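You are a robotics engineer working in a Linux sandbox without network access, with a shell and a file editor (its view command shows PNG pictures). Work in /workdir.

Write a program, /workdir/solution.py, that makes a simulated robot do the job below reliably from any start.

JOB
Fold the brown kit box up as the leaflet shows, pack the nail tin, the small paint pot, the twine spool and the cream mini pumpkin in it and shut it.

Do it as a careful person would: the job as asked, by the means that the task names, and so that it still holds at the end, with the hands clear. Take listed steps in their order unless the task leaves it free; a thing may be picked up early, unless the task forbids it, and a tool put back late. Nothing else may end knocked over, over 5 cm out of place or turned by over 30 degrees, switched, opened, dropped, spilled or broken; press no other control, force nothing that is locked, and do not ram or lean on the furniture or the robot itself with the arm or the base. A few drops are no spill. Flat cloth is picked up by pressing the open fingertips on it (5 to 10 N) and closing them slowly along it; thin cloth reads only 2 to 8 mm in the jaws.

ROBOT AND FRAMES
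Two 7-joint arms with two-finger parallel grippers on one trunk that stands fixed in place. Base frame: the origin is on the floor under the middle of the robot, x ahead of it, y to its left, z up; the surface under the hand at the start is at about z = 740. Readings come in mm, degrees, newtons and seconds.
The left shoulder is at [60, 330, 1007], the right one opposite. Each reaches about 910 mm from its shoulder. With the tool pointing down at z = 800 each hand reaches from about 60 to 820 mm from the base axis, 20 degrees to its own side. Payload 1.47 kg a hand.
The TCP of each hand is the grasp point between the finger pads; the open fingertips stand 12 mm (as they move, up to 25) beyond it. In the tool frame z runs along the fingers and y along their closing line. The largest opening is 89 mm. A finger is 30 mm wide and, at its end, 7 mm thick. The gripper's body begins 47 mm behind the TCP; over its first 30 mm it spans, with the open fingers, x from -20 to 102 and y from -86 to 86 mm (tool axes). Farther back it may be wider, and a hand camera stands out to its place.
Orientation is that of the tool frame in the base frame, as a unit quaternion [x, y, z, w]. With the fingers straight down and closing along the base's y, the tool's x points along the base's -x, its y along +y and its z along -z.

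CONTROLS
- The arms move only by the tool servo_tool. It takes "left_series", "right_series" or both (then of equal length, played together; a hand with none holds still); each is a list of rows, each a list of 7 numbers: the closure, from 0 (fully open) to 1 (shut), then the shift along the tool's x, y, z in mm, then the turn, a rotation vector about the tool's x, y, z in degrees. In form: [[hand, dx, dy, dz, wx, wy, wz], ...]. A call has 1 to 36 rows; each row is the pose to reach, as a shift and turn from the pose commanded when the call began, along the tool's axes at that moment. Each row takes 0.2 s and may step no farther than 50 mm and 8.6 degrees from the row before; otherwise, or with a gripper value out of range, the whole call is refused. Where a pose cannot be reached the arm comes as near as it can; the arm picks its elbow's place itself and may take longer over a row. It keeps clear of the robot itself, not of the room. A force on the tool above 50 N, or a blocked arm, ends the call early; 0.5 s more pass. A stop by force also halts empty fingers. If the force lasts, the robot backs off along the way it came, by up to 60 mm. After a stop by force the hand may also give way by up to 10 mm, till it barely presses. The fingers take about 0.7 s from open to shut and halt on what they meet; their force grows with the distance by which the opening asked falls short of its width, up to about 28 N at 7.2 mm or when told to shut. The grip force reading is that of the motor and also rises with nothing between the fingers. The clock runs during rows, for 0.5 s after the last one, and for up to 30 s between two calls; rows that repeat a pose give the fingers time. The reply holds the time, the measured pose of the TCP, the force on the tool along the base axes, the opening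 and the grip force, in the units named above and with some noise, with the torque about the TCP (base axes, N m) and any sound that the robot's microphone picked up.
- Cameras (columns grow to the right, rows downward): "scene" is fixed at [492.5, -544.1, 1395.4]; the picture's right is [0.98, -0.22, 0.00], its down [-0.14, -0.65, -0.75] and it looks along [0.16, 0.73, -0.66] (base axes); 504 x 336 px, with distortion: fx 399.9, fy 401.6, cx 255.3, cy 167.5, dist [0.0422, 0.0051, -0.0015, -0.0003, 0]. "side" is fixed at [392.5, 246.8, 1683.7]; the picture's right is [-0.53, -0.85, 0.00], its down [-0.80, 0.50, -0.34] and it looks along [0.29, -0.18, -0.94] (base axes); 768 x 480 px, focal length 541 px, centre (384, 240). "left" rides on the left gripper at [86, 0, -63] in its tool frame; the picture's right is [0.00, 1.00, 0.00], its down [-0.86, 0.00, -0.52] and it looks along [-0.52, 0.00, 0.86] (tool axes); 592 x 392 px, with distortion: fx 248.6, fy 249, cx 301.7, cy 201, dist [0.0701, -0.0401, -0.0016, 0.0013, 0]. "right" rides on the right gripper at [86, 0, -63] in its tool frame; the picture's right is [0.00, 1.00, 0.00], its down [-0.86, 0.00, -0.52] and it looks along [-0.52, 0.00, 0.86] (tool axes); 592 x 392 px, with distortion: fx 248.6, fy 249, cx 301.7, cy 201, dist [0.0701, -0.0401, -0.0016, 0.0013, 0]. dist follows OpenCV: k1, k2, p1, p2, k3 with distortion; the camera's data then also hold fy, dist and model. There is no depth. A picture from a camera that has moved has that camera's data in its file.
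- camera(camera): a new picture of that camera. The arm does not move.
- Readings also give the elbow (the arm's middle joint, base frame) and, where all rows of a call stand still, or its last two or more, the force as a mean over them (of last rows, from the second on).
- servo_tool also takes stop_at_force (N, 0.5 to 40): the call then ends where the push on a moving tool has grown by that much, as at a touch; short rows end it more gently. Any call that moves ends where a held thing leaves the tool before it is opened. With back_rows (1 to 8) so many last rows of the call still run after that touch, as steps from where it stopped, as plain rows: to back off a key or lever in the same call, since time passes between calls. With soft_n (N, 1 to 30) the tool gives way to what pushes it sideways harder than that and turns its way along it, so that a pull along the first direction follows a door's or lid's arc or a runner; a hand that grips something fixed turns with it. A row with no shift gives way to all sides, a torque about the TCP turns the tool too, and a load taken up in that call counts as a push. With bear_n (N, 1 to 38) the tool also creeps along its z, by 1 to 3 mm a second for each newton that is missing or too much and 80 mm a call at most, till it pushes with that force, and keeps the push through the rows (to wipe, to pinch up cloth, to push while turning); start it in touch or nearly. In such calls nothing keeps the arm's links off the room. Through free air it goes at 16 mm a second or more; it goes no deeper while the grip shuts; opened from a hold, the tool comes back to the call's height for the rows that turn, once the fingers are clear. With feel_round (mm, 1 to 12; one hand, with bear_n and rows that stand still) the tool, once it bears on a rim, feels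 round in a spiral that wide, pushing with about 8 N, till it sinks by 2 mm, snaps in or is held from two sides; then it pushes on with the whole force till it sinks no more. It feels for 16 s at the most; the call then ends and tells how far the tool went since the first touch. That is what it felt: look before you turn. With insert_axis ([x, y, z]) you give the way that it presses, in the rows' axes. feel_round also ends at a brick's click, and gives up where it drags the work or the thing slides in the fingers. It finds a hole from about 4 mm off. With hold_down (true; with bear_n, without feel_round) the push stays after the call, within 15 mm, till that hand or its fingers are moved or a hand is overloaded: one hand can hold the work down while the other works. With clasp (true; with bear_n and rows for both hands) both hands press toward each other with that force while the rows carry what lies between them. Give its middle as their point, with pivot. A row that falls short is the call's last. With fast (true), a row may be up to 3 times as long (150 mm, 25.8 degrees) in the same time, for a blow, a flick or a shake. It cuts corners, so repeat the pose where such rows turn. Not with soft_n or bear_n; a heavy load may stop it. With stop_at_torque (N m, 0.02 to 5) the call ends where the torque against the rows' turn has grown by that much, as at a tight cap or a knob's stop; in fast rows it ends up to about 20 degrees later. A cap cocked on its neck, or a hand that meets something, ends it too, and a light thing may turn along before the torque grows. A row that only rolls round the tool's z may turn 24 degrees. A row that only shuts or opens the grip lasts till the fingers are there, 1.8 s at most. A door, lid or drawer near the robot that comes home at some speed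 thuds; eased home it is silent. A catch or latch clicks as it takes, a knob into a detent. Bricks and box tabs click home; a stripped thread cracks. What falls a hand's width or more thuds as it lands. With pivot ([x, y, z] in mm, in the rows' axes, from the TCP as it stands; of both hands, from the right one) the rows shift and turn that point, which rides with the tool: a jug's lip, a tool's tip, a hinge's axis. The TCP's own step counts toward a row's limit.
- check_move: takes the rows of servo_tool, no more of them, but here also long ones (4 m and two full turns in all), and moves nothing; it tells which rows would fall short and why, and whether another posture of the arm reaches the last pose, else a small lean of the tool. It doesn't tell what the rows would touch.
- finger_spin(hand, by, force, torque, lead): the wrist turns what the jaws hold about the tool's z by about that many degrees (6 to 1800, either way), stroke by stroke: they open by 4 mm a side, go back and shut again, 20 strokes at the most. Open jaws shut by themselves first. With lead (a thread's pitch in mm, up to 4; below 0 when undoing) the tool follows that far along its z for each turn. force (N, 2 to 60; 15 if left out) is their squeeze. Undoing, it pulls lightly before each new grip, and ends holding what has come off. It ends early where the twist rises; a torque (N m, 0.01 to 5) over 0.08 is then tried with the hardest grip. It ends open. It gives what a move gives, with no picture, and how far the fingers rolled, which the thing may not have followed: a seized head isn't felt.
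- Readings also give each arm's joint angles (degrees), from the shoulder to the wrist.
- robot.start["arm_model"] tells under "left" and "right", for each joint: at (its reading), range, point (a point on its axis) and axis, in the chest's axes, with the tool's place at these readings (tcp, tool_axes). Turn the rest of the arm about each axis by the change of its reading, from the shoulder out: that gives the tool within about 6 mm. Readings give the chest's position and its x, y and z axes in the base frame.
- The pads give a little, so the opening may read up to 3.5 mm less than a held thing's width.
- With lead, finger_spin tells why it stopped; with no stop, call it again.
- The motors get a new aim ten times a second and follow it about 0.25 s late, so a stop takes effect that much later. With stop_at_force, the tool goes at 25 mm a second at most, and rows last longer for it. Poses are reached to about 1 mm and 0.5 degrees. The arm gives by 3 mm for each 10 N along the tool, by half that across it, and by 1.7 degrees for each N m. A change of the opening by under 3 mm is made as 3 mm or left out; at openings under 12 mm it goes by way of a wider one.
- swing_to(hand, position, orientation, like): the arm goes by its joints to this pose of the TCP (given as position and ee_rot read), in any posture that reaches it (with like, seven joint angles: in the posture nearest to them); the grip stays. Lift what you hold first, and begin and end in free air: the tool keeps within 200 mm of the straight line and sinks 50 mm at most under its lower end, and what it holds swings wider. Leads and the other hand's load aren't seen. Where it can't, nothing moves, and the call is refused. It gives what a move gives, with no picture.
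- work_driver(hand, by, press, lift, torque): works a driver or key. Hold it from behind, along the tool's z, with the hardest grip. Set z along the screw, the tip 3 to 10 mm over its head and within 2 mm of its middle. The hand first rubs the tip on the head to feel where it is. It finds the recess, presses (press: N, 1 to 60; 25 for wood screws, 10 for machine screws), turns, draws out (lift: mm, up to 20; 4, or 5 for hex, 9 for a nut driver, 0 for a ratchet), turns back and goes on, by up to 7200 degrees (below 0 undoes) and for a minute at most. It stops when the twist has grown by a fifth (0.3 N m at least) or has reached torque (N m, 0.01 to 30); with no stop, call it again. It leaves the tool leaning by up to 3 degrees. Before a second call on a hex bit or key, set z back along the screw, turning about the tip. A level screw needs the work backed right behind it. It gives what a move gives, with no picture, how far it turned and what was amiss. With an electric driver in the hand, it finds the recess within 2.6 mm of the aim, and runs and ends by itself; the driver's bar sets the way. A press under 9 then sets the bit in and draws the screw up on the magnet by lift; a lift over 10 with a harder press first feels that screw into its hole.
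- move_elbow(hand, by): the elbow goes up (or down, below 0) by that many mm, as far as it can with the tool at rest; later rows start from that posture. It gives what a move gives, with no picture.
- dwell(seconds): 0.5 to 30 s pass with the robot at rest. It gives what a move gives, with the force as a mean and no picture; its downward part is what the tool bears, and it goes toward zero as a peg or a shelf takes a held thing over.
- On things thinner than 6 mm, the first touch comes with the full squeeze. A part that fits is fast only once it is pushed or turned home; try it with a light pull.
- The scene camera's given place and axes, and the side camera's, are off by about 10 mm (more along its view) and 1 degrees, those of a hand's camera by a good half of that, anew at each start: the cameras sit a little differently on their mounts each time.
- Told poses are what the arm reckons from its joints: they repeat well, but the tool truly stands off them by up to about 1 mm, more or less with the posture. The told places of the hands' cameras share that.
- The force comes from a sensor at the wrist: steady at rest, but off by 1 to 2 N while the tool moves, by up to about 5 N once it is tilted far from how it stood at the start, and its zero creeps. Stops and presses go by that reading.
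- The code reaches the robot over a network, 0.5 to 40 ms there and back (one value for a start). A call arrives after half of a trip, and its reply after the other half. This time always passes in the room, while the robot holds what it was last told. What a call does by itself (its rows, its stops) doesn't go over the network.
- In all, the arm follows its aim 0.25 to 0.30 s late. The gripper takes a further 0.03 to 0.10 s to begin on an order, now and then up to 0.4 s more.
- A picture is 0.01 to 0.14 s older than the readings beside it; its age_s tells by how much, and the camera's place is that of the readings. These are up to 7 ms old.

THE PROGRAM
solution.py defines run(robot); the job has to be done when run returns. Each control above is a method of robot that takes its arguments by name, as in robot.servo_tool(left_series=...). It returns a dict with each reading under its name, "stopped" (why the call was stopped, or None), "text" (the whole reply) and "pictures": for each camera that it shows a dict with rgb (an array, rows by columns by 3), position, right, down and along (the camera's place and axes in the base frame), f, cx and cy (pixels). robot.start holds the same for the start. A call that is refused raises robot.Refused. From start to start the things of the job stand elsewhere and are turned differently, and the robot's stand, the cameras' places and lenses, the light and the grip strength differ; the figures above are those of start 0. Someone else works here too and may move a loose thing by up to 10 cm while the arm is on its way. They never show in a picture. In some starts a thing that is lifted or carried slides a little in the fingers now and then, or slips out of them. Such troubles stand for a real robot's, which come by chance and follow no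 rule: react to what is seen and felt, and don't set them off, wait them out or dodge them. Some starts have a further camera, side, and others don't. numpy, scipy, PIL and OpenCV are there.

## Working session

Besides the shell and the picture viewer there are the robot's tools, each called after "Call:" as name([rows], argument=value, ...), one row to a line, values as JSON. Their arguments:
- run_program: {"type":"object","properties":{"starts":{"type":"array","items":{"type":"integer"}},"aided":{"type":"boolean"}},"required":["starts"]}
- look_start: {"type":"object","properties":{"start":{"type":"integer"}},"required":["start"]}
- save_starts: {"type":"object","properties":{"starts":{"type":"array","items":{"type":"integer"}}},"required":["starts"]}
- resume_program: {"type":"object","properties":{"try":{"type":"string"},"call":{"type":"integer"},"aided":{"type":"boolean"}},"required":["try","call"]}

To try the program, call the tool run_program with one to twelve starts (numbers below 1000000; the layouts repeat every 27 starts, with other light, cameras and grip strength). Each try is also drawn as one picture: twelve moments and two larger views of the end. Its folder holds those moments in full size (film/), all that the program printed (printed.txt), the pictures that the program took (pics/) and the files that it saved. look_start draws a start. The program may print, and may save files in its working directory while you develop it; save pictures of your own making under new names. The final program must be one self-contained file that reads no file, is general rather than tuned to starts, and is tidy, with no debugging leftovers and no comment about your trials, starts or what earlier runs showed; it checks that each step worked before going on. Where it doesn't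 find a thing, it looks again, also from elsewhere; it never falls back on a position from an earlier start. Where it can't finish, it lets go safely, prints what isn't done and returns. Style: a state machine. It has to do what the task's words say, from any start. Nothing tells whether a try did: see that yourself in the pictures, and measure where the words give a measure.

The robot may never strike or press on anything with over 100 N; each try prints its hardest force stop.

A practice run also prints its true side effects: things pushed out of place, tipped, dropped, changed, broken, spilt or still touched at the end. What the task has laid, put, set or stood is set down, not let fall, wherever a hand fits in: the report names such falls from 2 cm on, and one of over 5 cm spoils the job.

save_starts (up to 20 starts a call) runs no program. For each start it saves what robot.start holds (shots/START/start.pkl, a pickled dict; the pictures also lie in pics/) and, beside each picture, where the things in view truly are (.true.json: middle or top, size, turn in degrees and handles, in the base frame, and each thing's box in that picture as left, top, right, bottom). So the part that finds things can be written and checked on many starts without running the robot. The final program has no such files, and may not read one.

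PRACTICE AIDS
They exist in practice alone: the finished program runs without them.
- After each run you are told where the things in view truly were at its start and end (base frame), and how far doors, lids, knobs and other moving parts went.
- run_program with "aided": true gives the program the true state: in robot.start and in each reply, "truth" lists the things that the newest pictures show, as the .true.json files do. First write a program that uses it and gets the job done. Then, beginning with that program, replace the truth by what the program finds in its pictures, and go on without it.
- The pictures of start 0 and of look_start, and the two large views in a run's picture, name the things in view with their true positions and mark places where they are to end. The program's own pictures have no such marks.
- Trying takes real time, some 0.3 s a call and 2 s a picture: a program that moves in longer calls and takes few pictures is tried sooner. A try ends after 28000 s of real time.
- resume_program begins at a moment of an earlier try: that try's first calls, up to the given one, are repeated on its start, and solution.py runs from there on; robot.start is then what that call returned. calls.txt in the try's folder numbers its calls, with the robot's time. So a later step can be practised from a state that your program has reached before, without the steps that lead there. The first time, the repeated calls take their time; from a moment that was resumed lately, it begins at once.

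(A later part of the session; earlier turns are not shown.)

```bash
cd /workdir; sed -n 470,900p dev/c_job.py
```

```text
        arms.move(hand, above, below)
        arms.move(hand, *[behind(angle) for angle in steps(0, 102, 6)])
        self.dev.angles('back')  #dev
        arms.move(hand, *[behind(angle) for angle in steps(102, 25, 9)])
        arms.move(hand, behind(25).back(70))
        self.angles["back wall"] = 33
        self.look_at_lid()
        self.check(20, "back wall")
        goal = self.work_place(max(55, 510 - self.eyes.edge.origin[0]))
        arms.move(holder, self.wall_grip(goal).shifted(Z), pace=12)
        self.box = goal
        self.look_at_lid("lid")
        return "wings"

    def lid_axes(self, back, lid=0.0):
        """The lid's hinge, the direction along the lid and that of its inner face."""
        hinge = END_HINGE * V + Z * CARD / 2 + WALL * (V * cosd(back) + Z * sind(back))
        return hinge, V * cosd(back + lid) + Z * sind(back + lid), Z * cosd(back + lid) - V * sind(back + lid)

    def fold_lid_part(self, part):
        """Takes the near wing (-1), the far wing (1) or the flap (0) between the fingers and turns it over."""
        arms, hand, back = self.arms, self.lid_hand, self.angles["back wall"]

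        def on_part(back, angle, width):
            hinge, along, face = self.lid_axes(back)
            panel = (part * U if part else along) * cosd(angle) + face * sind(angle)
            if part:
                return self.box.pose(hinge + 82 * part * U + 110 * along + 22 * panel, -panel * sind(30) - along * cosd(30), panel, width)
            return self.box.pose(hinge + 153 * along + 18 * panel, -panel, U, width)

        low, fold = (back, 127) if part else (4, 140)
        astride = on_part(back, 25, OPEN)
        self.travel(hand, astride.back(45).shifted(40 * Z))
        arms.move(hand, astride.back(45), astride, on_part(back, 25, 45), on_part(back, 25, 0))
        self.pinch(hand, on_part(back, 25, 0), "wing" if part else "flap")
        arms.move(hand, *[on_part(back + min(1.5 * share, 1) * (low - back), 25 + (fold - 25) * share, 0)
                          for share in steps(0, 1, 0.06)])
        self.dev.angles('lid part')  #dev
        arms.wait(3)
        released = on_part(back if part else 12, 0.6 * fold, 50)
        arms.move(hand, *[on_part(back if part else 8, angle, 0) for angle in steps(fold, 0.6 * fold, 7)],
                  released, released.back(50).shifted(20 * Z))

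    def wings(self):
        self.hold_front()
        for sign, side in SIDES.items():
            if self.angles.get(side + " wing", 0) < 58:
                self.fold_lid_part(sign)
                self.angles[side + " wing"] = 72
        self.look_at_lid("near wing", "far wing")
        self.check(58, "near wing", "far wing")
        return "flap"

    def flap(self):
        self.hold_front()
        self.fold_lid_part(0)
        self.arms.jaws(self.front_hand, 30)
        self.angles.update({"flap": 80, "back wall": 11, "lid": 0})
        self.look("back wall", "flap")
        self.check(60, "flap")
        return "find"

    # ------------------------------------------------------------ packing

    def looking_down(self, hand, x, y, height):
        """Takes the hand to where its camera looks straight down on this place."""
        self.rise(hand, height=160)
        self.travel(hand, Frame(x - 38, y, 0).pose(height * Z, leaning(-U, 28), U, OPEN))

    def find(self):
        """Finds the things that are not packed yet, after trouble from other places each time."""
        missing = [name for name in THINGS if name not in self.packed]
        views = [self.eyes.view(hand) for hand in HANDS]
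        x, y = [(680, 180), (740, 270), (620, 300), (750, 130)][self.failures["find"] % 4]
        for hand, sign in zip(HANDS, (1, -1)):
            self.looking_down(hand, x, sign * y, 235)
        views += [self.eyes.view(hand) for hand in HANDS]
        self.things = find_things(views, missing, table_grid(CELL, 0, 390, 960, -440, 560), self.box, self.packed.values())
        self.lying = {}
        self.dev.things(views)  #dev
        for name in missing:
            if name in self.dropped:
                self.find_dropped(name, views)
        require(self.things, f"the {missing[0]} is not to be seen")
        return "choose"

    def find_dropped(self, name, views):
        """Looks from straight above whether a thing that has left the fingers stands upright, or how it lies."""
        card, taken = fold_up(self.box, self.angles), self.others(name).values()
        places = [self.things.pop(name)] if name in self.things else []
        places += [patch.place for patch in find_patches(views, name, grid_about(self.dropped[name], 240), card, taken)[:2]]
        places = self.dev.rough(name, places)  #dev
        for place in places:
            hand = nearer_hand(place)
            self.park(HANDS[hand == "left"])
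            self.looking_down(hand, *place, 170)
            above, grid = [self.eyes.view(hand)], grid_about(place, 75)
            self.things.update(find_things(above, [name], grid, self.box, taken, least=0.55))
            if name not in self.things:
                for patch in find_patches(above, name, grid, card, taken)[:1]:
                    self.things[name], self.lying[name] = patch.place, patch
            self.dev.fallen(name, place)  #dev
            if name in self.things:
                return

    def others(self, name):
        return {other: place for other, place in {**self.things, **self.packed}.items() if other != name}

    def obstacles(self, name):
        """What stands about a thing: rows of x, y and radius."""
        return np.array([(*place, THINGS[other][0]) for other, place in self.others(name).items()]
                        + [(*place, 2) for place in self.card_points(self.box, above=18)])

    def grips(self, name, bearing):
        """The headings in which a hand may take a thing, each with the thing's width between the fingers."""
        if name not in self.lying:
            headings = [bearing + offset for offset in range(-75, 76, 15)] + [self.box.heading + 90 * k for k in range(4)]
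            return [(heading, 2 * THINGS[name][0]) for heading in headings]
        patch = self.lying[name]
        return [(patch.bearing + by, 4 + patch.length * abs(sind(by)) + patch.width * abs(cosd(by))) for by in range(0, 360, 15)]

    def plan_grasp(self, name):
        """The best way to take a thing with the jaws clear of the card and the other things, or None."""
        place, obstacles, plans = self.things[name], self.obstacles(name), []
        for hand, shoulder in SHOULDERS.items():
            away = place - shoulder
            for (heading, across), gap in product(self.grips(name, bearing_of(away)), (12, 7)):
                tilt, offset = tilt_to_reach(away, heading), between(heading, bearing_of(away))
                reach = across / 2 + gap + 11
                jaws = Frame(*place, heading).to_base([(u, v, 0) for u in (-15, 0, 15) for v in steps(-reach, reach, 4)])
                room = clearance(jaws, obstacles)
                if tilt < 45 and offset < 95 and across + 2 * gap < OPEN and room > 0:
                    tried = sum(old[:2] == (name, hand) and between(old.heading, heading) < 20 for old in self.grasps)
                    cost = (tilt + 0.1 * offset + 0.01 * np.linalg.norm(away) + 3 * max(12 - room, 0)
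                            + across - 5 * gap + 5 * tried ** 2)
                    plans.append((cost, Grasp(name, hand, heading, tilt, across, across + 2 * gap)))
        return min(plans)[1] if plans else None

    def holding(self, frame, foot, toward, width):
        """The pose that holds the thing standing at this point, low enough for the pads to lie on its widest part."""
        tilt, across = self.grasp.tilt, self.grasp.across
        along, upward = leaning(toward, tilt), leaning(toward, tilt + 90)
        raised = max(3.5 + 15 * sind(tilt) - 15 + 9 * cosd(tilt), 0) / max(sind(tilt), 0.1)
        return frame.pose(foot + 15 * Z + 9 * along + raised * upward, along, -toward, across).opened(width)

    def in_box(self, place):
        return bool(np.all(np.abs(self.box.from_base((*place, TABLE))[:2]) < END_HINGE))

    def over_thing(self, height, width):
        place = self.things[self.grasp.name]
        return self.holding(Frame(*place, self.grasp.heading), (height + CARD * self.in_box(place)) * Z, -U, width)

    def aim_at_thing(self):
        """Measures the thing's place from close by. Tells how far off it was."""
        name, hand = self.grasp[:2]
        place = self.things[name]
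        seen = find_things([self.eyes.view(hand)], [name], grid_about(place, 60), self.box, least=0.2)
        self.dev.aimed(name, place, seen)  #dev
        require(name in seen and np.linalg.norm(seen[name] - place) < 16, f"the {name} is no longer where it was")
        self.things[name] = seen[name]
        return np.linalg.norm(seen[name] - place)

    def check_hold(self):
        require(30 < self.arms.width(self.grasp.hand) < 60, f"the {self.grasp.name} is not in the fingers")

    def choose(self):
        """Chooses the next thing: first one that lies astray in the box, else the one that needs the hand tilted most."""
        if "nail tin" in self.lying and self.lying["nail tin"].width < 38:
            return "topple"
        plans = {name: self.plan_grasp(name) for name in self.things}
        for name, grasp in plans.items():
            if not grasp and self.in_box(self.things[name]):
                self.packed[name] = self.things.pop(name)
        if any(plans.values()):
            self.grasps.append(max(filter(None, plans.values()), key=lambda grasp: (self.in_box(self.things[grasp.name]), grasp.tilt)))
            return "pick"
        require(not self.things, "the fingers can't get at the " + " and the ".join(self.things))
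        self.look("back wall")
        return "shut" if len(self.packed) == len(THINGS) else "find"

    def pick(self):
        arms, (name, hand, *_, wide) = self.arms, self.grasp
        self.park(HANDS[hand == "left"])
        self.travel(hand, self.over_thing(100, wide), swing=True)
        arms.move(hand, self.over_thing(50, wide))
        if name not in self.lying:
            self.aim_at_thing()
            arms.move(hand, self.over_thing(45, wide))
            require(self.aim_at_thing() < 4, f"the {name} does not stand still")
        require(not arms.move(hand, self.over_thing(40, wide), self.over_thing(0, wide), pace=5, stop_at_force=4),
                "the fingers came down on something")
        arms.jaws(hand, GRIP)
        self.check_hold()
        arms.carrying = hand
        arms.move(hand, self.over_thing(CARRY, GRIP), pace=10)
        self.check_hold()
        return "place"

    def topple(self):
        """A tin on its rim is too tall for the box: the shut fingers tip it over, from the side where they have room."""
        arms, name = self.arms, "nail tin"
        place, obstacles = self.things[name], self.obstacles(name)
        tin, hand = Frame(*place, self.lying[name].bearing), nearer_hand(place)
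        away = place - SHOULDERS[hand]
        heading = min((tin.heading + 90 * k for k in range(4)), key=partial(between, bearing_of(away)))
        way = max((V, -V), key=lambda way: min(clearance(tin.to_base([-38 * way]), obstacles) + 10,
                                               clearance(tin.to_base([38 * way]), obstacles)))
        tilt = tilt_to_reach(away, heading)

        def pushing(distance, height):
            return Frame(*tin.to_base(distance * way)[:2], heading).pose((height + 15 * sind(tilt)) * Z, leaning(-U, tilt), U)

        self.park(HANDS[hand == "left"])
        self.travel(hand, pushing(-38, 110), swing=True)
        arms.move(hand, pushing(-38, 65))
        self.dropped[name] = place
        require(not arms.move(hand, pushing(-38, 38), pushing(10, 38), pace=5, stop_at_force=6), f"the {name} does not tip over")
        self.look("back wall")
        return "find"

    def set_down(self, pose, early):
        """Lowers the held thing till it stands, at this pose or at most `early` mm above it, and lets it go."""
        arms, hand = self.arms, self.grasp.hand
        touched = arms.move(hand, pose.shifted(15 * Z), pace=5, stop_at_force=4)
        touched = touched or arms.move(hand, pose.shifted(-8 * Z), pace=3, stop_at_force=3)
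        self.check_hold()
        self.dev.note(f'touch {bool(touched)} {arms.aim[hand].position[2] - pose.position[2]:.1f} w{arms.width(hand):.1f}')  #dev
        require(arms.aim[hand].position[2] < pose.position[2] + early, f"the {self.grasp.name} touches too early")
        arms.carrying = None
        arms.jaws(hand, arms.width(hand) + 10)
        self.rise(hand)

    def beside_box(self):
        """Where the carried thing passes the lid's wing on its way in, the hand leaning toward its shoulder."""
        along_box = self.box.from_base((*self.things[self.grasp.name], TABLE))[1]
        place = self.box.to_base((140, np.clip(along_box, -100, 60), 0))[:2]
        return self.holding(Frame(*place, bearing_of(place - SHOULDERS[self.grasp.hand])), CARRY * Z, -U, GRIP)

    def place(self):
        """Sets the held thing into the free slot that lies farthest from the hand's own end of the box."""
        arms, (name, hand) = self.arms, self.grasp[:2]
        out = self.outward(hand)
        taken = self.others(name).values()
        free = [slot for slot in SLOTS if all(np.linalg.norm(self.box.to_base(slot)[:2] - spot) > 49 for spot in taken)]
        require(free, "the box has no free slot")
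        slot = min(free, key=lambda slot: slot @ out)
        goal = self.holding(self.box, slot, out, GRIP)
        arms.move(hand, *[self.beside_box()] * (not self.in_box(self.things[name])), goal.shifted((CARRY - CARD) * Z))
        self.check_hold()
        self.set_down(goal, 18)
        self.packed[name] = self.box.to_base(slot)[:2]
        del self.things[name]
        self.dev.packed(name)  #dev
        return "choose"

    # ------------------------------------------------------------ shutting

    def shut(self):
        """Goes on with the lid from where it stands."""
        return "raise_lid" if self.angles["lid"] < 55 else "tuck_flap"

    def raise_lid(self):
        """Swings the lid up from behind, past upright, which stands the back wall up and creases the lid's hinge."""
        arms, hand, holder = self.arms, self.lid_hand, self.front_hand
        grip = self.box.pose(-SIDE_HINGE * U - 28 * V + 32 * Z, leaning(-V, 35), -V, 28)
        self.travel(holder, grip.shifted(80 * Z))
        arms.move(holder, grip.shifted(30 * Z), grip, pace=20)
        self.pinch(holder, grip, "near side")

        def raising(angle):
            return self.behind(END_HINGE * V + 1.5 * Z, V, 201, angle, 40, U, np.interp(angle, [10, 60], [13, 28]))

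        def lowering(angle):
            return self.behind(END_HINGE * V + 49.5 * Z, V, 153, angle, 40, U, 28)

        below = raising(5.5)
        above = below.shifted(30 * V @ self.box.axes.T)
        self.travel(hand, above.shifted(130 * Z))
        arms.move(hand, above, below)
        arms.move(hand, *[raising(angle) for angle in steps(6, 98, 6)], *[lowering(angle) for angle in steps(103, 128, 4)])
        arms.wait(3)
        self.dev.angles('raised')  #dev
        arms.jaws(holder, 28)
        arms.move(holder, grip.back(70))
        self.angles.update({"back wall": 91, "lid": 36})
        self.confirm(self.views(), "back wall", 10, 35, 60)
        return "tuck_wings"

    def lid_rim(self, gape, part):
        """The crease of the near wing (-1), far wing (1) or flap (0): a point on it, the way out, the lid's normal."""
        along, face = Z * sind(gape) - V * cosd(gape), Z * cosd(gape) + V * sind(gape)
        hinge = END_HINGE * V + (WALL + CARD / 2) * Z
        return (hinge + 82 * part * U + 112 * along, part * U, face) if part else (hinge + 153 * along, along, face)

    def astride(self, gape, part, push):
        """One finger holds the lid at this gape, the other stands this far outside a wing's or the flap's crease."""
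        rim, out, face = self.lid_rim(gape, part)
        lean, inset = (33, 46) if part else (28, 43)
        return self.box.pose(rim - inset * out + CARD / 2 * face, -face * cosd(lean) - out * sind(lean),
                             np.cross(U, face) if part else U, (inset + push) / cosd(lean), -out)

    def beside_wing(self, gape, push):
        rim, out, face = self.lid_rim(gape, 1)
        return self.box.pose(rim + (push + 14) * out - 25 * face, leaning(V, 42) * cosd(20) - U * sind(20), U)

    def tuck_wings(self):
        """Pushes both wings in from the sides and lowers the lid till they are inside the box."""
        arms, far, near = self.arms, self.lid_hand, self.front_hand
        lift, outside = self.box.axes @ self.lid_rim(50, 1)[2], -self.box.axes[:, 0]
        first = self.astride(50, -1, 26)
        arms.move(near, arms.aim[near].shifted(110 * outside + 70 * Z), first.shifted(65 * lift + 75 * outside))
        self.dev.angles('by')  #dev
        arms.move(near, first.shifted(30 * lift + 12 * outside), first.shifted(12 * lift), first, pace=20)
        self.dev.angles('near')  #dev
        beside = self.beside_wing(50, 26)
        arms.move(far, arms.aim[far].shifted(20 * lift), beside.shifted(55 * lift), beside)
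        stages = ([(50, push) for push in steps(22, -6, 4)] + [(gape, -6) for gape in steps(50, 21, 3)]
                  + [(21, push) for push in steps(-2, 14, 4)])
        arms.move_both({near: [self.astride(gape, -1, push) for gape, push in stages],
                        far: [self.beside_wing(gape, push) for gape, push in stages]}, pace=8)
        self.dev.angles('wings')  #dev
        self.angles.update({"near wing": 88, "far wing": 88, "back wall": 90, "lid": 68})
        self.confirm(self.views(), "lid", 20, 36, 50)
        return "tuck_flap"

    def tuck_flap(self):
        """Backs the box with one hand; the other pushes the flap in behind the front wall and presses the lid down."""
        arms, hand, fence = self.arms, self.front_hand, self.lid_hand
        behind = self.box.pose((END_HINGE + CARD / 2) * V + 24 * Z, leaning(V, 36), U, 84, V)
        arms.move(fence, arms.aim[fence].shifted(70 * Z), behind.shifted(self.box.axes @ (15 * V + 90 * Z)), behind.shifted(self.box.axes @ (12 * V + 15 * Z)))
        arms.move(fence, behind, pace=8)
        arms.move(hand, arms.aim[hand].shifted(75 * Z))
        first = self.astride(21, 0, 30)
        self.travel(hand, first.shifted(65 * Z))
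        arms.move(hand, first.shifted(20 * Z), first, pace=12)
        self.dev.angles('front')  #dev
        arms.move(hand, *[self.astride(21, 0, push) for push in (*steps(26, -7, 4), -7)],
                  *[self.astride(gape, 0, -7) for gape in steps(21, 10, 2)])
        self.dev.angles('flap in')  #dev
        arms.move(hand, *[self.astride(10, 0, push) for push in steps(0, 34, 9)],
                  *[self.astride(gape, 0, 34) for gape in steps(10, -2, 2)])
        arms.wait(3)
        self.angles.update({"flap": 89, "lid": 90})
        views = self.look()
        self.confirm(views, "lid", 82, 74, 66)
        self.confirm(views, "flap", 50, 25, 0)
        return "done"

    # ------------------------------------------------------------ after trouble

    def put_back(self):
        """Sets a thing that is still in the fingers down where it was taken from."""
        arms, hand = self.arms, self.grasp.hand
        self.dropped[self.grasp.name] = arms.aim[hand].position[:2]
        self.check_hold()
        lifted = arms.aim[hand].shifted(max(self.over_thing(CARRY, GRIP).height() - arms.aim[hand].height(), 0) * Z)
        arms.move(hand, lifted, *[self.beside_box()] * (not self.in_box(self.things[self.grasp.name])), self.over_thing(CARRY, GRIP))
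        self.set_down(self.over_thing(0, GRIP), CARRY)

    def withdraw(self, hand):
        arms = self.arms
        if arms.aim[hand].height() < CLEAR + 60:
            if arms.aim[hand].width < arms.width(hand) - 1:
                arms.jaws(hand, min(arms.width(hand) + 16, OPEN))
            self.rise(hand, height=arms.aim[hand].height() + 2 - self.pressed.get(hand, 0 * Z)[2])
            arms.move(hand, arms.aim[hand].back(50))

    def let_go(self):
        """Gets both hands clear, whatever they were doing."""
        arms = self.arms
        moves = [self.put_back] * bool(arms.carrying) + [arms.ease] * bool(arms.bearing)
        moves += [partial(self.withdraw, hand) for hand in HANDS] + [partial(self.rise, hand, height=160) for hand in HANDS]
        for move in moves:
            with suppress(Trouble, self.robot.Refused):
                move()
            arms.carrying = None

    def recover(self):
        """Looks how the box lies now and goes back to where the interrupted step begins."""
        state = RESUME.get(self.interrupted, self.interrupted)
        if self.box:
            for hand in HANDS:
                self.travel(hand, self.looking_pose(hand).shifted(50 * self.failures["recover"] * Z))
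            self.look(*STEPS[state][1:], back_off=False)
        return state


STEPS = {  # state: what it does, and the creases that may stand anyhow when it has failed
    "survey": ("finding the box",),
    "lay_out": ("laying it out",),
    "near_side": ("folding up the first side", "near side"),
    "far_side": ("folding up the second side", "near side", "far side"),
    "ears": ("folding in the ears", "near side", "far side"),
    "front_wall": ("folding up the front wall", "near side", "far side", "front wall"),
    "inner_wall": ("locking the inner wall", "near side", "far side", "front wall"),
    "back_wall": ("folding up the back wall", "back wall"),
    "wings": ("folding the lid's wings", "back wall", "near wing", "far wing"),
    "flap": ("folding the lid's flap", "back wall", "flap"),
    "find": ("packing", "back wall"),
    "shut": ("shutting the box", "back wall", "lid"),
}
RESUME = {**dict.fromkeys(("choose", "pick", "topple", "place"), "find"),
          **dict.fromkeys(("raise_lid", "tuck_wings", "tuck_flap"), "shut")}
TRIES = {"find": 6, "pick": 8, "place": 6}


def report(job):
    states = list(STEPS)
    undone = [STEPS[state][0] for state in states[states.index(RESUME.get(job.interrupted, job.interrupted)):]]
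    unpacked = [name for name in THINGS if name not in job.packed]
    print("Not done: " + ", ".join(undone) + "." + (" Not in the box: " + ", ".join(unpacked) + ".") * bool(unpacked))


def run(robot):
    job, state = Job(robot), "survey"
    job, state = Dev.wrap(robot)  #dev
    while state != "done":
        try:
            state = getattr(job, state)()
            state = job.dev.next(state)  #dev
        except (Trouble, robot.Refused) as trouble:
            print(f"Trouble in {state}: {trouble}")
            job.let_go()
            job.failures[state] += 1
            if state != "recover":
                job.interrupted = state
            if job.failures[state] >= TRIES.get(state, 3):
                report(job)
                return
            state = "recover"
    print("The box is folded, packed and shut.")
```

```bash
cd /workdir; cat dev/z_dev.py dev/drop.py; cat /tmp/s4.py; grep -n "^def \|^class \|    def " dev/b_eyes.py
```

```text
# ---------------------------------------------------------------- dev harness
import pickle, sys
np.set_printoptions(precision=1, suppress=True, linewidth=200)
SHORT={'near side':'sN','far side':'sF','near front ear':'feN','far front ear':'feF','near back ear':'beN','far back ear':'beF','front wall':'front','wall top':'top','inner wall':'inner','back wall':'back','lid':'lid','near wing':'wN','far wing':'wF','flap':'flap'}
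_print=print
def print(*a,**k):
    with open('log.txt','a') as f: _print(*a,file=f)
class Spy:
    """robot proxy: keeps the truth and the pictures"""
    def __init__(s,robot): s.r=robot; s.start=robot.start; s.Refused=robot.Refused; s.th={}; s.pics=[]; s.t=0; s.n=0; s.take(robot.start); s.dev=None
    def take(s,rep):
        s.t=rep.get('time',s.t); t=rep.get('truth')
        if t:
            if isinstance(t,dict): t=t.get('things',t)
            for x in t: s.th[x['name'].replace('brown kit box','').strip() or 'box']=dict(x,seen=s.t)
        for c,p in (rep.get('pictures') or {}).items(): s.pics.append((c,p))
    def __getattr__(s,name):
        def call(**kw):
            s.n+=1
            try: rep=getattr(s.r,name)(**kw)
            except s.Refused as e: print('!! refused',name,str(e)[:200]); raise
            s.take(rep)
            ex=[l[:200] for l in rep['text'].split('\n') if name!='camera' and not l.startswith(('left_','right_','time','chest')) and 'joints allow' not in l and 'stops so far' not in l and 'as was asked' not in l and 'hardest press' not in l]
            f=sys._getframe(1)
            while f.f_code.co_name in ('move_both','move','jaws','wait','swing','travel','pinch'): f=f.f_back
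            if ex: print(f'!! {s.t:.0f} {f.f_code.co_name}:{f.f_lineno}',' / '.join(ex))
            if name!='camera' and s.dev and s.dev.job.box:
                s.dev.job.arms.reading=rep
                open('moves.txt','a').write(f'{s.n} {f.f_code.co_name}:{f.f_lineno} {name[:5]} '+s.dev.state()+'\n')
            return rep
        return call
class Dev:
    def __init__(s,job,truth=False):
        s.job=job; s.spy=job.robot; s.spy.dev=s; job.dev=s; s.k=0; s.use=truth; s.prior=None; s.aided=bool(s.spy.th); s.snaps=True
        for h in HANDS:
            if job.arms.aim[h].width<2.5: job.arms.aim[h].width=0.
    def true(s):
        th=s.spy.th; b=th['box']; yaw=b['yaw']; m=1 if cosd(yaw)>0 else -1
        f=Frame(b['centre'][0],b['centre'][1],(yaw if m>0 else yaw%360-180),m); ang={}; fresh=[]
        for n,x in th.items():
            if 'now' in x:
                n=n.replace('lid wing','wing').replace('lid flap','flap').replace('left','near' if m>0 else 'far').replace('right','far' if m>0 else 'near')
                if n in SHORT:
                    ang[n]=x['now']
                    if x['seen']>s.spy.t-.3: fresh.append(n)
        return f,ang,fresh
    def line(s):
        f,ang,fresh=s.true(); B=s.job.box
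        return f"d{B.from_base(f.origin)[:2]} {f.heading-B.heading:.1f} t{s.spy.th['box'].get('tilt','')} "+' '.join(f"{SHORT[n]}={ang[n]:.0f}" for n in SHORT if n in fresh and abs(ang[n])>.5)
    def angles(s,tag,*cams):
        if not (s.aided and s.snaps): return
        for c in cams or ('side' if 'side' in s.job.eyes.cameras else 'scene',): s.spy.camera(camera=c)
        print(f'  {s.spy.t:.0f}s #{s.spy.n} {tag}:',s.line())
    def before(s,creases): s.prior=(vars(s.job.box).copy(),dict(s.job.angles),creases)
    def compare(s,tag,met):
        j=s.job; s.k+=1
        cr=s.prior[2] if s.prior else ()
        print(f'{s.spy.t:.0f}s #{s.spy.n} {tag}{s.k} {j.box.origin[:2]} {j.box.heading:.1f} met{np.round(np.array(met)*100).astype(int)}',' '.join(f'{SHORT[n]}={j.angles[n]:.0f}' for n in cr),'| '+s.line() if s.aided else '', f'edge {j.eyes.edge.origin[0]:.1f} {j.eyes.edge.heading:.2f}' if tag=='survey' else '')
        T=s.true() if s.aided else None
        pickle.dump(dict(tag=tag,call=s.spy.n,pics=s.spy.pics[-(8 if tag=='survey' else 2+len(j.fixed_cameras)):],prior=s.prior,errors=j.eyes.errors,balance=j.eyes.balance,edge=vars(j.eyes.edge),box=vars(j.box),angles=j.angles,fixed=j.fixed_cameras,things=j.things,packed=j.packed,true=T and (vars(T[0]),T[1]),th=s.spy.th),open(f'look{s.k:02d}.pkl','wb'))
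        if s.use and s.aided and tag!='survey':
            f,ang,_=T
            if np.linalg.norm(f.origin-j.box.origin)>3 or abs(f.heading-j.box.heading)>1.5: j.box=f; print('  (truth used)')
            for n in cr:
                if n in ang and abs(ang[n]-j.angles[n])>4: j.angles[n]=ang[n]
    FIRST='survey'; STOP=(); STATE=None; TRUTH=False; HOOK=None; SNAPS=True
    @classmethod
    def wrap(c,robot):
        j=Job(Spy(robot)); d=c(j,truth=c.TRUTH); d.snaps=c.SNAPS
        if c.STATE: d.restore(c.STATE)
        if c.HOOK: c.HOOK(j)
        return j,c.FIRST
    def next(s,state):
        if state in s.STOP: return 'done'
        return state
    def note(s,t): print(f'  {s.spy.t:.0f}s #{s.spy.n} {t}')
    def things(s,views=None):
        j=s.job; s.k+=1
        s.note('things '+' '.join(f"{n[-5:]}{p.round()}:{DBG[n]:.2f}"+(f" e{np.linalg.norm(p-s.spy.th[n]['centre'][:2]):.1f}" if n in s.spy.th else '') for n,p in j.things.items()))
        if views: pickle.dump(dict(pics=s.spy.pics[-4:],errors=j.eyes.errors,balance=j.eyes.balance,box=vars(j.box),th=s.spy.th,found=j.things,packed=j.packed),open(f'find{s.k:02d}.pkl','wb'))
    CHEAT=False
    def rough(s,n,places):
        t=s.spy.th.get(n); s.note(f"rough {n} {np.round(places).tolist()} true {t and (t['centre'],t['tilt'],t['yaw'])}")
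        s.dump('rough',n,s.spy.pics[-4:])
        if s.CHEAT and t and not any(np.linalg.norm(p-t['centre'][:2])<25 for p in places): places=[np.array(t['centre'][:2])]+places
        return places
    def dump(s,tag,n,pics,**kw):
        j=s.job; s.k+=1
        pickle.dump(dict(pics=pics,errors=j.eyes.errors,balance=j.eyes.balance,box=vars(j.box),angles=j.angles,th=s.spy.th,name=n,dropped=j.dropped,others=j.others(n),**kw),open(f'{tag}{s.k:02d}.pkl','wb'))
    def fallen(s,n,place):
        j=s.job; t=s.spy.th.get(n); p=j.lying.get(n)
        s.note(f"above {n} {j.things.get(n)} "+(f"lying {p.bearing:.0f} {p.length:.0f}x{p.width:.0f}" if p else f'{DBG.get(n,0):.2f}')+f" true {t and (t['centre'],t['tilt'],t['yaw'])}")
        s.dump('above',n,s.spy.pics[-1:],place=place)
        if s.CHEAT and t and n=='twine spool' and t['tilt']>45 and np.linalg.norm(place-t['centre'][:2])<26 and (n not in j.things or np.linalg.norm(j.things[n]-t['centre'][:2])>9):
            j.things[n]=np.array(t['centre'][:2]); j.lying[n]=Patch(j.things[n],t['yaw'],45,34); s.note('(truth used)')
    def aimed(s,n,place,seen):
        t=s.spy.th.get(n); j=s.job; s.k+=1
        if n not in seen or np.linalg.norm(seen[n]-place)>3.5 or DBG[n]<.4 or (t and np.linalg.norm(seen[n]-t['centre'][:2])>3.5):
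            s.note(f"aim {n} was {place} seen {seen.get(n)} {DBG[n]:.2f} true {t and t['centre']}")
            pickle.dump(dict(pics=s.spy.pics[-1:],errors=j.eyes.errors,balance=j.eyes.balance,box=vars(j.box),th=s.spy.th,place=place,name=n),open(f'aim{s.k:02d}.pkl','wb'))
    def packed(s,n):
        j=s.job
        if s.aided and s.snaps: s.spy.camera(camera=j.grasp.hand)
        t=s.spy.th.get(n); s.note(f"packed {n} {j.grasp.hand} {np.round(j.grasp[2:]).astype(int)} "+(f"off {j.box.from_base(t['centre'])[:2]-j.box.from_base((*j.packed[n],0))[:2]} z{t['foot_top_z']} t{t['tilt']}" if t else ''))
    def probe(s,tag):
        j=s.job; e=j.eyes; vs=[e.view(c) for c in (*HANDS,*j.fixed_cameras)]; s.k+=1
        b,a,met=e.fit(vs,j.box,j.angles,('lid',))
        s.note(f"probe {tag} {j.box.from_base(b.origin)[:2]} {b.heading-j.box.heading:.1f} lid={a['lid']:.0f} met{np.round(np.array(met)*100).astype(int)} "+(s.line() if s.aided else ''))
        T=s.true() if s.aided else None
        pickle.dump(dict(tag=tag,pics=s.spy.pics[-len(vs):],errors=e.errors,balance=e.balance,edge=vars(e.edge),box=vars(j.box),angles=j.angles,true=T and (vars(T[0]),T[1])),open(f'probe{s.k:02d}.pkl','wb'))
    def state(s):
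        a=s.job.arms; B=s.job.box; o=f"{a.reading['time']:.1f}"
        for n,h in (('F',s.job.front_hand),('L',s.job.lid_hand)):
            m=a.measured(h); o+=f" |{n} {B.from_base(m.position+m.axes[:,2]*fingertip(m.width))} F{a.force(h)@B.axes} w{m.width:.1f} q{np.array(a.reading[h+'_joint angles']).round().astype(int)}"
        return o
    def restore(s,path):
        d=pickle.loads(path); j=s.job
        def fr(v): return Frame(*v['origin'][:2],v['heading'],v['mirror'])
        j.box=fr(d['box']); j.angles=d['angles']; j.eyes.errors=d['errors']; j.eyes.balance=d['balance']; j.eyes.edge=fr(d['edge']); j.fixed_cameras=d['fixed']; j.eyes.cameras=list(d['errors']); j.things=d.get('things') or {}; j.packed=d.get('packed') or {}

def drop_hook(j):
    """practice only: the first time each thing is carried, it is let fall"""
    seed=int(abs(j.robot.start['left_position'][0]*10+j.robot.start['right_position'][1]*100))+DROP_SEED
    rng=np.random.default_rng(seed); done=Counter(); place=j.place
    def dropping():
        n,h=j.grasp[:2]; a=j.arms
        if done[n]>=DROP_WHAT.get(n,0): return place()
        done[n]+=1; kind=rng.choice(DROP_KINDS)
        at={'mat':(rng.uniform(150,210),rng.uniform(-110,80)),'wall':(rng.uniform(112,130),rng.uniform(-60,60)),'box':(rng.uniform(-10,65),rng.uniform(-45,45)),'lid':(rng.uniform(10,70),rng.uniform(100,220))}[kind]
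        p=j.box.to_base((*at,0))[:2]
        if kind=='mat' and any(np.linalg.norm(p-q)<70 for q in j.others(n).values()): p=j.box.to_base((135,at[1],0))[:2]
        tilt=j.grasp.tilt+(rng.uniform(78,88) if n=='nail tin' else rng.uniform(55,85))
        f=Frame(*p,bearing_of(p-SHOULDERS[h])+rng.uniform(-20,20))
        # turn it over in the air: the camera stays on top
        hi=f.pose(150*Z,leaning(-U,j.grasp.tilt),U,GRIP); t=min(tilt,82)
        turned=f.pose(105*Z,leaning(-U,t),Z+U,GRIP)
        a.move(h,a.aim[h].shifted(60*Z),hi,turned.shifted(30*Z),turned)
        j.dev.note(f'DROP {n} {kind} at {p} tilt {t-j.grasp.tilt:.0f}')
        a.carrying=None; a.jaws(h,75); a.wait(1); a.move(h,turned.opened(75).shifted(40*Z),hi.opened(GRIP).shifted(20*Z)); a.carrying=h
        raise Trouble('dropped on purpose')
    j.place=dropping
DROP_SEED=0; DROP_WHAT=dict.fromkeys(THINGS,1); DROP_KINDS=['mat','mat','wall','box']
Dev.HOOK=drop_hook; TRIES.update(place=14,find=8)
exec(open('/workdir/dev/fall.py').read())
def cases(pat='runs/06[46]_start*'):
    for run in sorted(glob.glob(pat)):
        seen=set(); fs=sorted(glob.glob(run+'/rough*.pkl')+glob.glob(run+'/above*.pkl'),key=lambda f:int(re.findall(r'\d+',f)[-1])); rough=None
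        for f in fs:
            d=pickle.load(open(f,'rb')); name=d['name']
            if 'rough' in f: rough=f; continue
            t=d['th'][name]; p=np.array(t['centre'][:2])
            if np.linalg.norm(d['place']-p)>26 or t['centre'][2]>820 or t['centre'][2]<700: continue
            key=(name,tuple((p/16).round()),t['tilt']>45)
            if key in seen: continue
            seen.add(key); yield f,name,load(rough),load(f),t,p
def others(d,name): return [np.array(x['centre'][:2]) for n,x in d['th'].items() if n in THINGS and n!=name]
if __name__=='__main__':
  for i,(f,name,rough,d,t,p) in enumerate(cases()):
    if i%2!=int(sys.argv[1]) or (len(sys.argv)>2 and sys.argv[2] not in name): continue
    t0=time.time(); uv=d['B'].from_base((*p,0))[:2]
    cells=likely_cells(rough['views'],name,grid_about(d['dropped'][name],240),d['card'])
    if not len(cells): print(f,name,'NO CELLS'); continue
    c=find_fallen(rough['views'],name,cells,(3,32),others(d,name),3); t1=time.time()-t0
    e=[np.linalg.norm(x.place-p) for x in c]; k=int(np.argmin(e))
    g=grid_about(c[k].place if e[k]<15 else p,10).reshape(-1,3)
    r=find_fallen(rough['views']+d['views'],name,g,range(0,43,3),others(d,name))[0]
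    print(f[9:-4].replace('start','').replace('above',''),name[-4:],uv.round().astype(int),f"t{t['tilt']} z{t['centre'][2]-740:.0f} y{(t['yaw']+90)%180:.0f}",f'n{len(cells)} {t1:.0f}s',' '.join(f'{x.score:.2f}@{y:.0f}' for x,y in zip(c,e)),f'| {r.score:.2f} e{np.linalg.norm(r.place-p):.1f} L{r.level:.0f} b{r.bearing}',flush=True)
7:def both_halves(half):
11:def cut_blank():
24:        def sided(outline):
41:def rim_points(outline, spacing=5.0):
56:def fold_up(frame, angles):
69:class View:
72:    def __init__(self, camera, picture, error, balance):
81:    def place(self, error=None):
85:    def project(self, points, error=None):
95:    def on_level(self, pixels, height):
102:    def shows(self, pixels, margin=3):
105:    def colours(self, pixels):
108:    def silhouette(self, placed):
117:def greenness(rgb):
121:def warmth(rgb):
125:def is_table(rgb):
129:def is_card(rgb):
133:def table_grid(step, height=0.0, near=330, far=1000, right=-520, left=640):
138:class Eyes:
141:    def __init__(self, robot):
148:    def view(self, camera, picture=None):
161:    def rough_box(self, views, angles, mirrors=(1, -1), step=4):
186:    def outline(self, view, placed, reach):
201:            def covered(distance):
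230:    def fit(self, views, frame, angles, creases=(), calibrate=(), reaches=(14, 7, 4)):
235:        def unpack(x):
240:        def misses(x):
261:    def support(self, views, frame, angles):
266:    def likeliest(self, views, frame, angles, crease, others):
272:    def find_edge(self, views):
```

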